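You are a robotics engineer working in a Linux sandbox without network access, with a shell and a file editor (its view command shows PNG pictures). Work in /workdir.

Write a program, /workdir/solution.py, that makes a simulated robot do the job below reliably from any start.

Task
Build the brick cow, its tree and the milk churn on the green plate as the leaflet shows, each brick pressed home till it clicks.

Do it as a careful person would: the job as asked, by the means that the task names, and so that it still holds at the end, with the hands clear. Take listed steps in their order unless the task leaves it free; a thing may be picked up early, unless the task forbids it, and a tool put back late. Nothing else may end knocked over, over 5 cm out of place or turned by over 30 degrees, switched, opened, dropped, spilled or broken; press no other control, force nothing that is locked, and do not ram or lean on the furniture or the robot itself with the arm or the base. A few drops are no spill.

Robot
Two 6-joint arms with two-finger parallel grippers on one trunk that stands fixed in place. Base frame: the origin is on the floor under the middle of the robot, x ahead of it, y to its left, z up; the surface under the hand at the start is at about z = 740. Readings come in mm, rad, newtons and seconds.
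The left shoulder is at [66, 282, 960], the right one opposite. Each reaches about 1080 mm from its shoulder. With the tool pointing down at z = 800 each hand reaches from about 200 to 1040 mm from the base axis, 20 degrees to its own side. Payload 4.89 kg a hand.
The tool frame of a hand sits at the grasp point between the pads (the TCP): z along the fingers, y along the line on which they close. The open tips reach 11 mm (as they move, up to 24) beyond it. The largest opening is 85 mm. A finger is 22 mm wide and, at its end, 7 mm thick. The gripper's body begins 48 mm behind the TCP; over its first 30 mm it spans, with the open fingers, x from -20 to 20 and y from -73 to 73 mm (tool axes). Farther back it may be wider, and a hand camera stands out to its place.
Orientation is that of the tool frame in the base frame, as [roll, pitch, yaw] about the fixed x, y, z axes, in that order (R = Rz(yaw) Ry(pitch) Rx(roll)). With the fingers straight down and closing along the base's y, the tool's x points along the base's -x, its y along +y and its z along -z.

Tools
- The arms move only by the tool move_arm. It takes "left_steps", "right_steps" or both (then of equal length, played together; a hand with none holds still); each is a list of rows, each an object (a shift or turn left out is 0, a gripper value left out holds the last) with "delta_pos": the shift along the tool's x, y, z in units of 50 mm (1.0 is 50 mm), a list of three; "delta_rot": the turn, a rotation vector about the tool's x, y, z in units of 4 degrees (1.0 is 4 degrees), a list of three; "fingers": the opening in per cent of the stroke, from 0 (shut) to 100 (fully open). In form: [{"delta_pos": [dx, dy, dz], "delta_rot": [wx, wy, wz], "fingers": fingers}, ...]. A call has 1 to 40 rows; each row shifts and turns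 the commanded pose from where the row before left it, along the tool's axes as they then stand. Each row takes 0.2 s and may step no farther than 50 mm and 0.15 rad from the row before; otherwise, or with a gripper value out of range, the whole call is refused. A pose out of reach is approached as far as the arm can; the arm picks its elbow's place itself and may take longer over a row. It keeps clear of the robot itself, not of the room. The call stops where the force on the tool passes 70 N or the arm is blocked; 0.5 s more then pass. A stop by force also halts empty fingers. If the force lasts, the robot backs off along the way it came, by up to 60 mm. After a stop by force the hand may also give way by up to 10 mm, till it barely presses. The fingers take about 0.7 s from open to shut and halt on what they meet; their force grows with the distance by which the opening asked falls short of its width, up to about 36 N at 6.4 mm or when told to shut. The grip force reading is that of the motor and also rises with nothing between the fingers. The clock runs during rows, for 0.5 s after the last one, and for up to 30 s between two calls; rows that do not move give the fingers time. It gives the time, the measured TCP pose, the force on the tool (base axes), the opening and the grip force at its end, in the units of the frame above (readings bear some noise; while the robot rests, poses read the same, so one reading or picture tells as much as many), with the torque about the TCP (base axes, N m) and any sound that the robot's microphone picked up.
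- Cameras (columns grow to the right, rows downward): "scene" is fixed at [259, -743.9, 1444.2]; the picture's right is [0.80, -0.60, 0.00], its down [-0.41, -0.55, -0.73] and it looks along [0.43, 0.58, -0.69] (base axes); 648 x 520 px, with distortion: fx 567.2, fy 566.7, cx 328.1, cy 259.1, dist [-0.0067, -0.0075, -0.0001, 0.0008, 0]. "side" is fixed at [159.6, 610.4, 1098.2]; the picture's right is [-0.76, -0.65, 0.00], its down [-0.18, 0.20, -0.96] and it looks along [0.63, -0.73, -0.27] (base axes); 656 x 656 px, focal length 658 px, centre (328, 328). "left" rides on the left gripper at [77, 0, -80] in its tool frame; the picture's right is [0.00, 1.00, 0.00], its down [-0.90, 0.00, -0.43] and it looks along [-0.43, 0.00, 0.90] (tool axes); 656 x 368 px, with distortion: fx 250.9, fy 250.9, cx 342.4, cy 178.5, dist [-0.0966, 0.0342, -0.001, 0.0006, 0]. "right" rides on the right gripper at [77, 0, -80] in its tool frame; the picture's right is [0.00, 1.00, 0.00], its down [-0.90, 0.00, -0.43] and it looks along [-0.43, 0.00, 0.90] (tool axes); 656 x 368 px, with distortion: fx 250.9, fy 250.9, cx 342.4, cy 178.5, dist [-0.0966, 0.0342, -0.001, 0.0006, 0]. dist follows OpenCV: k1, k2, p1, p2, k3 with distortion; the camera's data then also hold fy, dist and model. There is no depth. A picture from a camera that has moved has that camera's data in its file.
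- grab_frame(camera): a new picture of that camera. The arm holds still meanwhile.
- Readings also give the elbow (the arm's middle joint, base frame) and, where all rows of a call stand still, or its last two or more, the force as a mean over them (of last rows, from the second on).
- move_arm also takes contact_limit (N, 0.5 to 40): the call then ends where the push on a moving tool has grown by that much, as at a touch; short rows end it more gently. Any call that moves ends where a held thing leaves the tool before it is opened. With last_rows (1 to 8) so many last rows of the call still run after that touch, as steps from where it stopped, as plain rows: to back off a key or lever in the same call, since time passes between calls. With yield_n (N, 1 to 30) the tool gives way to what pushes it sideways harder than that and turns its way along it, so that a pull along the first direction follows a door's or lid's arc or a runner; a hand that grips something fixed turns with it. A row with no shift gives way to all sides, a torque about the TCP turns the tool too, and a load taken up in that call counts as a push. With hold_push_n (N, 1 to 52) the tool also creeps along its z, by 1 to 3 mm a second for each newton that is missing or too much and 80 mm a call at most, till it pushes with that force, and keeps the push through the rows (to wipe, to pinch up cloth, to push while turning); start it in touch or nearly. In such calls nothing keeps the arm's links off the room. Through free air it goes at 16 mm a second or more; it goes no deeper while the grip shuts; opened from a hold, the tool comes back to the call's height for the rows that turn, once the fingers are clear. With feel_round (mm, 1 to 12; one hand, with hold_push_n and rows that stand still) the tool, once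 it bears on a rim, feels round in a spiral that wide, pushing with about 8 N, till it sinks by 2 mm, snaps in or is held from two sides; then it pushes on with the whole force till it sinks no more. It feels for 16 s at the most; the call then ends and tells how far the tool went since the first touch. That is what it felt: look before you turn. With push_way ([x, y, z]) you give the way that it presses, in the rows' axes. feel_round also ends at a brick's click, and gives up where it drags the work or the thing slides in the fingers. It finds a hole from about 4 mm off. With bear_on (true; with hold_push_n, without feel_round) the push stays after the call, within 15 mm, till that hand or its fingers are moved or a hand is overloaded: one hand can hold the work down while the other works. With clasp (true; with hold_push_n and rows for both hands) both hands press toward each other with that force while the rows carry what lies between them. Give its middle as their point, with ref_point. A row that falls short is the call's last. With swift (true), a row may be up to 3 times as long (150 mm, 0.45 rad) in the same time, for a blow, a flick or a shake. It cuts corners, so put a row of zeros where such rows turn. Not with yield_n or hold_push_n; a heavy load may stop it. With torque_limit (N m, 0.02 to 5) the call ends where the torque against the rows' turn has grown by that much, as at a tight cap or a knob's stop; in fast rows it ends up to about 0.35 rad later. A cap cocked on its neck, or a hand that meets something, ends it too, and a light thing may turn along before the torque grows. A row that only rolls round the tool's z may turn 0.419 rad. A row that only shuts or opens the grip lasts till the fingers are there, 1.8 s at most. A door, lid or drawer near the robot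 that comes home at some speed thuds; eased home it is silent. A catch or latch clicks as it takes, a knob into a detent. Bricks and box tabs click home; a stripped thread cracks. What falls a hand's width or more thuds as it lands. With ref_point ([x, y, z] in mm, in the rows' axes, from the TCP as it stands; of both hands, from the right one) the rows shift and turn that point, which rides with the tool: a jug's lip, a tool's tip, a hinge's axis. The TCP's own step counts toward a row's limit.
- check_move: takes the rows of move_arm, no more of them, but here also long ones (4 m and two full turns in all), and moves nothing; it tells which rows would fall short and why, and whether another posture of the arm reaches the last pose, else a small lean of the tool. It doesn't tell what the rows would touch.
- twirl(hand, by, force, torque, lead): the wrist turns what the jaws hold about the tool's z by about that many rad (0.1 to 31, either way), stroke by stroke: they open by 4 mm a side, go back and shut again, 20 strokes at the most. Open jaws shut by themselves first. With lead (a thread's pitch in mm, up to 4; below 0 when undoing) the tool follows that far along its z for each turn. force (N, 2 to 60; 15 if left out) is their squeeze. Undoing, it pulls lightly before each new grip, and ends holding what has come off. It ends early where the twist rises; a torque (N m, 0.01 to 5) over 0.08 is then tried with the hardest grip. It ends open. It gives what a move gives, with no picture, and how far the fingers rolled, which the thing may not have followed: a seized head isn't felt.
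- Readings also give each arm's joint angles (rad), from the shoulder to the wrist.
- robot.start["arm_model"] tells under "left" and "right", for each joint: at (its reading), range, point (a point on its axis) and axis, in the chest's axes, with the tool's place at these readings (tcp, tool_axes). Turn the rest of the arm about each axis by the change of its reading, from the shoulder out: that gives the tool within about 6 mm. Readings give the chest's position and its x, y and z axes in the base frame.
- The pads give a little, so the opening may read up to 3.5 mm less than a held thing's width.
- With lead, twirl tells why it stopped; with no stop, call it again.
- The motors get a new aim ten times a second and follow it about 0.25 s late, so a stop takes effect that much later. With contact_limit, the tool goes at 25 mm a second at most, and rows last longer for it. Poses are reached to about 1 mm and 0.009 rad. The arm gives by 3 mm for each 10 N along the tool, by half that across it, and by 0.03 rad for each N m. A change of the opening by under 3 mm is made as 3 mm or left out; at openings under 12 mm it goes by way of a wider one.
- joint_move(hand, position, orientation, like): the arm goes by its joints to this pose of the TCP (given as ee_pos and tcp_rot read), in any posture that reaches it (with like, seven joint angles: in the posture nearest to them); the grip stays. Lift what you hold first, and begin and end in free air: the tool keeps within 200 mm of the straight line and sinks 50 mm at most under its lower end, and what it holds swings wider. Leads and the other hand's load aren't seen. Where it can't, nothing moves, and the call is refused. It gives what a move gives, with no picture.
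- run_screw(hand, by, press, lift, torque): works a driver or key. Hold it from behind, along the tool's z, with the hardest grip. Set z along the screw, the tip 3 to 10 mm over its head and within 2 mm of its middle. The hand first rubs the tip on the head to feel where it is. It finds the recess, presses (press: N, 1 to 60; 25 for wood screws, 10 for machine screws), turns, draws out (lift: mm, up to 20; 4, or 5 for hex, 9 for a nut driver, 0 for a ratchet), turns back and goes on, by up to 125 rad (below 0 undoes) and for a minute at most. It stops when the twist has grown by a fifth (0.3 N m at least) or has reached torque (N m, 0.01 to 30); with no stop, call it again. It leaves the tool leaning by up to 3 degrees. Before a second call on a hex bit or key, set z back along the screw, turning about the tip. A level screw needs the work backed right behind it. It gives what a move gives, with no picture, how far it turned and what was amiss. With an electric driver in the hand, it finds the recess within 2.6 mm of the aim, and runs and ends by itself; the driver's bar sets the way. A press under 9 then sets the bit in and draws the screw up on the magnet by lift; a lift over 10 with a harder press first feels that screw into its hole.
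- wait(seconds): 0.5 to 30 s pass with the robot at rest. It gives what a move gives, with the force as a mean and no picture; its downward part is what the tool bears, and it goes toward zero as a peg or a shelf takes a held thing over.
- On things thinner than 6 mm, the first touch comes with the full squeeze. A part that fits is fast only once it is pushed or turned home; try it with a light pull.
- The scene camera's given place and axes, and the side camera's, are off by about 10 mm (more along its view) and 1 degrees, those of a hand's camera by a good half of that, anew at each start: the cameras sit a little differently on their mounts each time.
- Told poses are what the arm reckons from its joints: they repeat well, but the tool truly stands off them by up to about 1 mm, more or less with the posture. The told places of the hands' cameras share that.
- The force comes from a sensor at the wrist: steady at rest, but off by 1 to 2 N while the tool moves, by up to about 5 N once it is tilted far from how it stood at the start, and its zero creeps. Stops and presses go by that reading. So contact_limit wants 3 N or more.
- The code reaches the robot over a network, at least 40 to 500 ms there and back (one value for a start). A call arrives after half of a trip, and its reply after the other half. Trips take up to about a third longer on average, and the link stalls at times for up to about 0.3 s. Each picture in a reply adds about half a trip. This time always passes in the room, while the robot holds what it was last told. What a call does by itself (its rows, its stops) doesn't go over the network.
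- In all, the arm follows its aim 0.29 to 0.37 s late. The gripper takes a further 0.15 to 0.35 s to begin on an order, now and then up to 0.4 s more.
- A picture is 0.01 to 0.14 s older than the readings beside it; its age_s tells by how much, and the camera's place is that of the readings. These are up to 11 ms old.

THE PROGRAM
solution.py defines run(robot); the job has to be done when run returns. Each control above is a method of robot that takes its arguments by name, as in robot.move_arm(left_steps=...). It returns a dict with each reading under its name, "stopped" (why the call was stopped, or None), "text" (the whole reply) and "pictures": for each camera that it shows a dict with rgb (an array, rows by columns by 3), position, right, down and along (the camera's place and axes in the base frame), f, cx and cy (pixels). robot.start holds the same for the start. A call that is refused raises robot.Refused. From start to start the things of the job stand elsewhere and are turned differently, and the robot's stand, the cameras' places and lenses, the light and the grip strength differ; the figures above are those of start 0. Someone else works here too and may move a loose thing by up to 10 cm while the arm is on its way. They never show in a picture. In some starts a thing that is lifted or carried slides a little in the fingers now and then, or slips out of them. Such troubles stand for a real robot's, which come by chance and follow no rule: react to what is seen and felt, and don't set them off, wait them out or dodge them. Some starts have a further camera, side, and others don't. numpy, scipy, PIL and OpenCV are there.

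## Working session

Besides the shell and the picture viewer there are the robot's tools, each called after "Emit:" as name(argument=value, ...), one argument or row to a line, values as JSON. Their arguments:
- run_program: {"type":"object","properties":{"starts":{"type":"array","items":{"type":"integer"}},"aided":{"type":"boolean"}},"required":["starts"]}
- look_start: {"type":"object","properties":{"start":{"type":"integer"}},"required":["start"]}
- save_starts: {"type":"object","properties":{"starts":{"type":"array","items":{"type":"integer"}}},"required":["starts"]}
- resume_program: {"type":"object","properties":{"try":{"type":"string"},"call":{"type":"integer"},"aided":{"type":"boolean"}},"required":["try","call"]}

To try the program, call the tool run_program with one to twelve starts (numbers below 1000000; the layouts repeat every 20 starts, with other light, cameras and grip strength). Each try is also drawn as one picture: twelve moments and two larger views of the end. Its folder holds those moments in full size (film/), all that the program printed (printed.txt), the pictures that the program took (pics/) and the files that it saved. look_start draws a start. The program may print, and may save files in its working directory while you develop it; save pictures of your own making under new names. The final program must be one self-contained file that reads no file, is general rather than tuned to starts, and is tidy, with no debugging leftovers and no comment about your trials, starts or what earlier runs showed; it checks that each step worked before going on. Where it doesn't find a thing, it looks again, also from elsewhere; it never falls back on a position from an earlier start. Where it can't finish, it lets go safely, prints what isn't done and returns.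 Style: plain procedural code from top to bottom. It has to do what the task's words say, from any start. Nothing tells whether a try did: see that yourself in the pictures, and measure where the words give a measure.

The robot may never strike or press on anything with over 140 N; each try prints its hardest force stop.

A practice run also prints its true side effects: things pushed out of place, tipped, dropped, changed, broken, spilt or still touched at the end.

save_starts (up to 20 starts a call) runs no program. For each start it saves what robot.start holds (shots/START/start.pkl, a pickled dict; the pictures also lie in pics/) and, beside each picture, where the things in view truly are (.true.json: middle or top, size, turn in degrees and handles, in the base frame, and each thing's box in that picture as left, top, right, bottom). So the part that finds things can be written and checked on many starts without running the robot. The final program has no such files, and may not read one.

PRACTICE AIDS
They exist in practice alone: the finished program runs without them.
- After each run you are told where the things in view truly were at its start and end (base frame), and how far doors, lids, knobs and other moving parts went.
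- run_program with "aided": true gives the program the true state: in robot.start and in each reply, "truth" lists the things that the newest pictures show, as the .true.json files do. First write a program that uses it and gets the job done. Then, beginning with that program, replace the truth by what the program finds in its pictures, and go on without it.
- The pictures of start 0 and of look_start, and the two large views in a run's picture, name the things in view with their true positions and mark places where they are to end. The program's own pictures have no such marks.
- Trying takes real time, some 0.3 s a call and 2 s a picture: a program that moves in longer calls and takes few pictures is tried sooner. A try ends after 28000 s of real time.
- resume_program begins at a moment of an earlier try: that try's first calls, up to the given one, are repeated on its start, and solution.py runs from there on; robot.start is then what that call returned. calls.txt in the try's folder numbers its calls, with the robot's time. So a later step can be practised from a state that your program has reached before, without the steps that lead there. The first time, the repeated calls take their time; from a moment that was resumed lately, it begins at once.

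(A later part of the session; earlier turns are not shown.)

View /tmp/a.png

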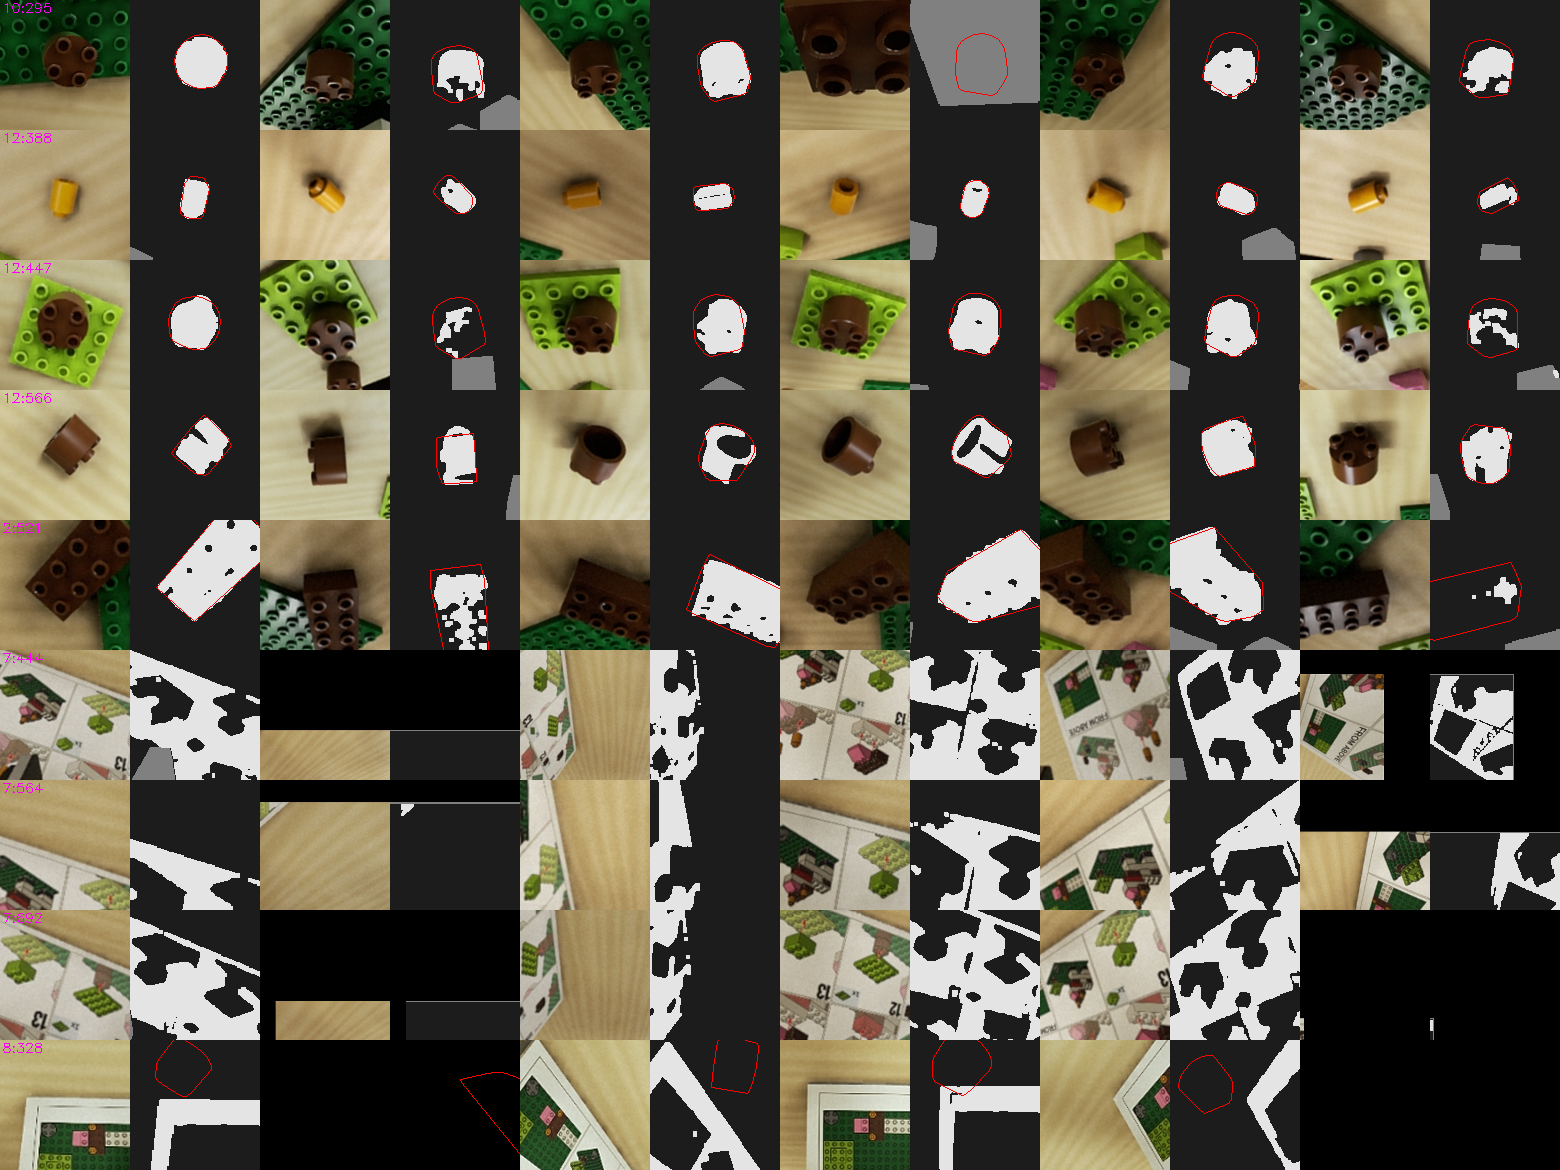

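```bash
cd /workdir && wc -l src/*.py && ls dev runs 2>/dev/null
```

```text
  230 src/1_head.py
  136 src/2_arm.py
  326 src/3_see.py
  112 src/4_survey.py
  187 src/5_plan.py
  266 src/6_act.py
  206 src/7_fallen.py
   71 src/8_main.py
 1534 total
dev:
cal.pkl
cases.py
cmd.py
coll.py
collect.py
crop.py
data.py
draw.py
drops.sh
droptest.py
gather.py
lib0.py
mot0.py
presses.py
rec.py
replay.py
src_011
src_016
src_017
tr.sh
trace.py
vis0.py

runs:
002_start0
003_start0
004_start0
005_start0
006_start0
007_start0
009_start1
009_start2
010_start12
010_start14
010_start18
010_start20
010_start3
010_start5
010_start7
010_start9
011_start0
012_start1
012_start2
012_start3
012_start4
012_start5
012_start6
013_start3
014_start3
015_start3
016_start10
016_start11
016_start2
016_start3
016_start4
016_start5
016_start6
016_start7
016_start8
016_start9
017_start12
017_start13
017_start14
017_start15
017_start16
017_start17
017_start18
017_start19
017_start21
017_start26
017_start31
017_start36
018_start10
018_start12
018_start2
018_start3
018_start7
018_start8
```

```bash
cd /workdir && cat src/1_head.py src/2_arm.py
```

```text
"""Builds the brick cow, its tree and the milk churn on the green plate.

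The hand cameras survey the table and are calibrated on the plate's studs. Each
brick is then found again from close by, gripped, lined up over its studs and
pressed till it clicks. Lengths are in mm, angles in rad, poses are 4 x 4 matrices.
"""
from itertools import product

import cv2
import numpy as np
from scipy.ndimage import gaussian_filter
from scipy.optimize import least_squares, linear_sum_assignment
from scipy.spatial.transform import Rotation

PITCH, BRICK, THIN = 16.0, 19.2, 6.4
STUD_HEIGHT, STUD_RADIUS, HOLE_RADIUS = 4.5, 4.7, 2.7

# Colour, shape, studs along x, studs along y, height. A part's frame is at the middle of its underside.
PLATE = 'green base plate'
KINDS = {
    PLATE: ('green', 'box', 12, 8, THIN),
    'black 2x2': ('black', 'box', 2, 2, BRICK),
    'white 2x2': ('pale', 'box', 2, 2, BRICK),
    'white 2x4': ('pale', 'box', 4, 2, BRICK),
    'white 2x6': ('pale', 'box', 6, 2, BRICK),
    'white 2x4 plate': ('pale', 'box', 4, 2, THIN),
    'brown 2x2': ('brown', 'box', 2, 2, BRICK),
    'brown 2x3': ('brown', 'box', 3, 2, BRICK),
    'brown 2x4': ('brown', 'box', 4, 2, BRICK),
    'brown round': ('brown', 'round', 2, 2, BRICK),
    'red 2x3': ('red', 'box', 3, 2, BRICK),
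    'pink slope': ('pink', 'slope', 2, 2, BRICK),
    'yellow round': ('yellow', 'round', 1, 1, BRICK),
    'grey round': ('pale', 'round', 2, 2, BRICK),
    'lime 4x4 plate': ('lime', 'box', 4, 4, THIN),
    'lime 2x2': ('lime', 'box', 2, 2, BRICK),
}

# The leaflet, in its order: the part, its middle in studs from the plate's corner,
# the height of its underside over the plate in bricks, and its quarter turns.
LEAFLET = [
    ('black 2x2', 1, 2, 0, 0), ('black 2x2', 5, 2, 0, 0),
    ('white 2x2', 1, 2, 1, 0), ('white 2x2', 5, 2, 1, 0),
    ('white 2x6', 3, 2, 2, 0),
    ('brown 2x2', 1, 2, 3, 0), ('white 2x2', 3, 2, 3, 0), ('brown 2x3', 5.5, 2, 3, 0),
    ('red 2x3', 5.5, 2, 4, 0), ('white 2x4 plate', 2, 2, 4, 0),
    ('white 2x4', 6, 2, 5, 0),
    ('brown 2x4', 5, 2, 6, 1), ('pink slope', 7, 2, 6, 0),
    ('yellow round', 5.5, 0.5, 7, 0), ('yellow round', 5.5, 3.5, 7, 0),
    ('brown round', 10, 6, 0, 0), ('grey round', 11, 1, 0, 0),
    ('brown round', 10, 6, 1, 0),
    ('lime 4x4 plate', 10, 6, 2, 0),
    ('lime 2x2', 10, 6, 7 / 3, 0),
]

SIDE = {'left': 1, 'right': -1}
SHOULDERS = {'left': (60, 420, 960), 'right': (60, -420, 960)}
TABLE_GUESS = 740.0
HOVER = 7.0
OFFSETS = [(0, 0), (0, 0), (0.8, 0), (-0.8, 0), (0, 0.8), (0, -0.8)]
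GRID_X, GRID_Y = np.arange(280.0, 1200, 2), np.arange(-850.0, 850, 2)
CAMERA_MOUNT = np.array([[0, -0.90278, -0.43010, 77], [1, 0, 0, 0], [0, -0.43010, 0.90278, -80], [0, 0, 0, 1]])

# What the program knows as it goes; run() fills it.
state = {}
inv = np.linalg.inv


# ---------------------------------------------------------------- poses and shapes

def frame(position, rotation):
    pose = np.eye(4)
    pose[:3, :3], pose[:3, 3] = rotation.as_matrix(), position
    return pose


def flat(x, y, z, yaw=0.0):
    c, s = np.cos(yaw), np.sin(yaw)
    return np.array([[c, -s, 0, x], [s, c, 0, y], [0, 0, 1, z], [0, 0, 0, 1]])


def stance(x, y, z, yaw=0.0, tilt=0.0):
    """A tool pose with the fingers down, or tilted towards the yaw's direction, and the camera behind them."""
    return frame((x, y, z), Rotation.from_euler('yz', [np.pi - tilt, yaw]))


def nudge(six):
    return frame(six[:3], Rotation.from_rotvec(six[3:6]))


def six_of(pose):
    return np.r_[pose[:3, 3], Rotation.from_matrix(pose[:3, :3]).as_rotvec()]


def carry(pose, points):
    return points @ pose[:3, :3].T + pose[:3, 3]


def wrap(angle):
    return (angle + np.pi) % (2 * np.pi) - np.pi


def heading(pose):
    return np.arctan2(-pose[0, 1], pose[1, 1])


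def half_size(kind):
    return np.array(KINDS[kind][2:4]) * PITCH / 2 - 0.1


def symmetry(kind):
    """The smallest turn that leaves a part looking the same."""
    _, shape, along, across, _ = KINDS[kind]
    return 2 * np.pi if shape == 'slope' else np.pi / 2 if along == across else np.pi


def studs_of(kind, every_cell=False):
    _, shape, along, across, _ = KINDS[kind]
    cells = PITCH * np.array([[i - (along - 1) / 2, j - (across - 1) / 2] for i in range(along) for j in range(across)])
    return cells[cells[:, 0] < 0] if shape == 'slope' and not every_cell else cells


def outside(kind, xy):
    """How far points of a part's own frame lie outside its footprint; below 0 inside."""
    if KINDS[kind][1] == 'round':
        return np.hypot(xy[..., 0], xy[..., 1]) - half_size(kind)[0]
    over = np.abs(xy[..., :2]) - half_size(kind)
    return np.linalg.norm(np.maximum(over, 0), axis=-1) + np.minimum(over.max(-1), 0)


def circle(count):
    angles = (np.arange(count) + 0.5) * 2 * np.pi / count
    return np.stack([np.cos(angles), np.sin(angles)], 1)


def top_outline(kind):
    """Points round a part's level top, 2 mm apart, and their outward normals."""
    shape, (a, b) = KINDS[kind][1], half_size(kind)
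    if shape == 'round':
        normals = circle(int(np.pi * a))
        return a * normals, normals
    front = 0 if shape == 'slope' else a
    edge = [(x, s * b, 0, s) for s in (-1, 1) for x in np.arange(2 - a, front - 1, 2)]
    edge += [(x, y, s, 0) for x, s in ((-a, -1), (front, 1)) for y in np.arange(2 - b, b - 1, 2)]
    return np.array(edge)[:, :2], np.array(edge)[:, 2:]


def box_corners(low, high):
    return np.array([[x, y, z] for x in (low[0], high[0]) for y in (low[1], high[1]) for z in (low[2], high[2])], float)


def part_corners(kind, pose):
    return carry(pose, box_corners((*-half_size(kind), 0), (*half_size(kind), KINDS[kind][4] + STUD_HEIGHT)))


def hull_points(kind):
    """Points that span a part: the corners or rims of its body, and the rims of its studs."""
    (a, b), shape, height = half_size(kind), KINDS[kind][1], KINDS[kind][4]
    foot = a * circle(20) if shape == 'round' else np.array([[-a, -b], [-a, b], [a, b], [a, -b]])
    top = np.minimum(foot, (0, b)) if shape == 'slope' else foot
    studs = (studs_of(kind)[:, None] + STUD_RADIUS * circle(8)).reshape(-1, 2)
    rings = ((foot, 0), (foot, 4), (top, height), (studs, height + STUD_HEIGHT))
    return np.vstack([np.c_[ring, np.full(len(ring), z)] for ring, z in rings])


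def box_skin(low, high, spacing):
    axes = [np.linspace(a, b, 2 + int(abs(b - a) / spacing)) for a, b in zip(low, high)]
    grid = np.stack(np.meshgrid(*axes), -1).reshape(-1, 3)
    return grid[((grid == low) | (grid == high)).any(1)]


def fingertip(opening):
    """How far the fingertips reach beyond the TCP."""
    return np.sqrt(57 ** 2 - (opening / 2 - 6) ** 2) - 32.8


def gripper_boxes(opening):
    """Boxes in the tool frame that hold the pads, the knuckles, the body, the wrist and the camera."""
    tip, half = fingertip(opening), opening / 2
    boxes = [((-11, s * half, tip - 38), (11, s * (half + 7.5), tip)) for s in (-1, 1)]
    boxes += [((-11, s * half, tip - 38), (11, s * (half + 12), tip - 24)) for s in (-1, 1)]
    boxes += [((-20, s * half, tip - 62), (20, s * (half + 32), tip - 36)) for s in (-1, 1)]
    return boxes + [((-20, -75, -103), (20, 75, -48)), ((-56, -45, -300), (45, 45, -84)), ((38, -22, -116), (97, 22, -84))]


def built_parts():
    return [(kind, state['plate'] @ seat) for kind, seat in state['built']]


def missing():
    """The kinds of the parts that are neither built nor known to stand loose."""
    wanted = [kind for kind, *_ in LEAFLET[len(state['built']):]]
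    for part in state['loose']:
        wanted.remove(part['kind'])
    return wanted


def obstacles(without=None):
    """All that stands on the table, as kinds and poses."""
    things = [(part['kind'], part['pose']) for part in state['loose'] if part is not without]
    return things + ([] if state['plate'] is None else [(PLATE, state['plate'])] + built_parts())


def hand_skin(opening, held=None):
    """Points all over the gripper, and over the part that it holds, in the tool frame."""
    opening = round(opening)
    if opening not in state['skins']:
        state['skins'][opening] = np.vstack([box_skin(*box, 3 if i < 2 else 8) for i, box in enumerate(gripper_boxes(opening))])
    if held is None:
        return state['skins'][opening]
    half = half_size(held['kind'])
    return np.vstack([state['skins'][opening], carry(held['grip'], box_skin((*-half, 0), (*half, KINDS[held['kind']][4]), 7))])


def clearance(pose, skin, things):
    """The room between these points of the tool and the things or the leaning leaflet; room above counts threefold."""
    points = carry(pose, skin)
    if points[:, 2].min() < state['table'] + 0.6:
        return 0
    foot = state['foot'][np.searchsorted(GRID_Y[:-1], points[:, 1])]
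    room = (foot + 0.55 * (points[:, 2] - state['table']) - points[:, 0]).min() - 6
    for kind, place in things:
        top = place[2, 3] + KINDS[kind][4]
        if np.hypot(*(place - pose)[:2, 3]) < 170 + half_size(kind)[0] and top > pose[2, 3] - 80:
            low = points[points[:, 2] < top + 15]
            if len(low):
                beside, above = outside(kind, carry(inv(place), low)), 3 * (low[:, 2] - top)
                room = min(room, np.maximum(beside, above).min(), np.maximum(beside + 3.2, above - 3 * STUD_HEIGHT).min())
    return room


# ---------------------------------------------------------------- the arms

def forearm_end(hand, pose):
    """Where the wrist begins for this tool pose, from the shoulder, and which way the arm then points."""
    wrist = pose[:3, 3] - 242.2 * pose[:3, 2] - SHOULDERS[hand]
    azimuth = np.arctan2(wrist[1], wrist[0]) + SIDE[hand] * np.arcsin(134 / max(np.hypot(*wrist[:2]), 134))
    link = np.cross(pose[:3, 2], [-np.sin(azimuth), np.cos(azimuth), 0])
    return wrist - 100 * link / np.linalg.norm(link), azimuth


def arm_span(hand, pose):
    """How far the upper arm and forearm have to stretch for this tool pose, and which way the arm then points."""
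    joint, azimuth = forearm_end(hand, pose)
    return np.hypot(joint[0] * np.cos(azimuth) + joint[1] * np.sin(azimuth), joint[2]), azimuth


def wrist_clear(hand, pose):
    """Whether the forearm's end, which hangs low behind a tilted tool, keeps off what is built."""
    if pose[2, 2] < -0.95:
        return True
    joint = forearm_end(hand, pose)[0] + SHOULDERS[hand]
    return all(place[2, 3] < joint[2] - 80 or np.hypot(*(place[:2, 3] - joint[:2])) > 230 for _, place in built_parts())


def reachable(hand, pose):
    span, azimuth = arm_span(hand, pose)
    return (250 < span < 805 and abs(wrap(heading(pose) - azimuth)) < 2.7
            and SIDE[hand] * pose[1, 3] > -270 and wrist_clear(hand, pose))


def drawn_in(hand, pose):
    """The pose, shifted towards the shoulder as far as the arm's length asks."""
    while arm_span(hand, pose)[0] > 804:
        azimuth = arm_span(hand, pose)[1]
        pose = flat(-3 * np.cos(azimuth), -3 * np.sin(azimuth), 0) @ pose
    return pose


def raised(pose, by):
    return flat(0, 0, by) @ pose


def reading(hand, name):
    return state['reply'][f'{hand}_{name}']


def tool(hand):
    return frame(reading(hand, 'ee_pos'), Rotation.from_euler('xyz', reading(hand, 'tcp_rot')))


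def between(hand, start, goal, step=45):
    """Poses along the straight way, one for each row, turning the way round that the wrist allows."""
    yaws = [azimuth + wrap(heading(pose) - azimuth) for pose in (start, goal) for azimuth in [arm_span(hand, pose)[1]]]
    first, last = (flat(0, 0, 0, -yaw) @ pose for yaw, pose in zip(yaws, (start, goal)))
    lean, shift, turn = six_of(inv(first) @ last)[3:], (goal - start)[:3, 3], yaws[1] - yaws[0]
    count = int(max(np.linalg.norm(shift) / step, np.hypot(turn, np.linalg.norm(lean)) / 0.135)) + 1
    return [flat(*(start[:3, 3] + t * shift), yaws[0] + t * turn)
            @ frame((0, 0, 0), Rotation.from_matrix(first[:3, :3]) * Rotation.from_rotvec(t * lean))
            for t in np.arange(1, count + 1) / count]


def send(hand, rows, **limits):
    """Plays rows, 40 to a call. False if a call was stopped."""
    for first in range(0, len(rows), 40):
        state['reply'] = state['robot'].move_arm(**{hand + '_steps': rows[first:first + 40]}, **limits)
        for sound in state['heard']:
            state['heard'][sound] += str(state['reply'].get('heard')).count(sound)
        if state['reply'].get('heard') or state['reply']['stopped']: trace('reply', state['reply'].get('heard'), str(state['reply']['stopped'])[:75])  # DEV
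        if state['reply']['stopped']:
            state['aim'][hand] = tool(hand)
            return False
    return True


def move(hand, *goals, opening=None, pressing=False, step=45, **limits):
    """Goes through the poses in straight lines, resting at each. The rows count from the last aim, which a pressing tool lags behind."""
    rows = []
    for goal in goals:
        poses = [state['aim'][hand]] + between(hand, state['aim'][hand], goal, step)
        rows += [{'delta_pos': (six[:3] / 50).tolist(), 'delta_rot': (np.degrees(six[3:]) / 4).tolist()}
                 for six in (six_of(inv(a) @ b) for a, b in zip(poses, poses[1:]))] + [{}]
        state['aim'][hand] = goal
    if opening is not None:
        rows[0]['fingers'] = min(100.0, opening / 0.851)
    if not send(hand, rows, **limits):
        return False
    if pressing:
        return True
    miss = six_of(inv(goals[-1]) @ tool(hand))
    distance, turn = np.linalg.norm(miss[:3]), np.linalg.norm(miss[3:])
    state['aim'][hand] = goals[-1] @ nudge(miss / 2 if distance < 1.2 and turn < 0.015 else miss)
    if not (distance < 4 and turn < 0.03): trace('!missed', hand, miss, goals[-1][:3, 3], np.array(reading(hand, 'wrist_force')))  # DEV
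    return distance < 4 and turn < 0.03


def set_fingers(hand, opening):
    send(hand, [{'fingers': min(100.0, opening / 0.851)}])
    return reading(hand, 'gripper_width')


def holding():
    """Whether the fingers still have the part between them."""
    held = state['held']
    return held is not None and abs(reading(held['hand'], 'gripper_width') - held['width']) < 4


def travel(hand, goal, opening=None):
    """Up, across and down to the goal, as low as all that stands on the table allows."""
    if hand != state['busy']:
        park()
        state['busy'] = hand
    skin = hand_skin(max(reading(hand, 'gripper_width'), opening or 0), state['held'])
    things = obstacles()
    for _ in range(2):
        start = state['aim'][hand]
        for height in state['table'] + np.arange(70, 330, 15):
            way = [drawn_in(hand, raised(pose, max(0, height - pose[2, 3]))) for pose in (start, goal)]
            if all(clearance(pose, skin, things) > 20 and wrist_clear(hand, pose) for pose in way[:1] + between(hand, *way, 20)):
                break
        if way[0][2, 3] > start[2, 3] + 1 and opening is not None:
            move(hand, way.pop(0))
        way = [pose for pose in way if min(abs(pose - end).max() for end in (start, goal)) > 1]
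        if move(hand, *way, goal, opening=opening, step=45 if state['held'] is None else 25):
            return True
        if state['held'] is not None and not holding():
            break
    return False


def park():
    hand = state['busy']
    if hand is not None:
        travel(hand, stance(500, 540 * SIDE[hand], 1000))
    state['busy'] = None
```

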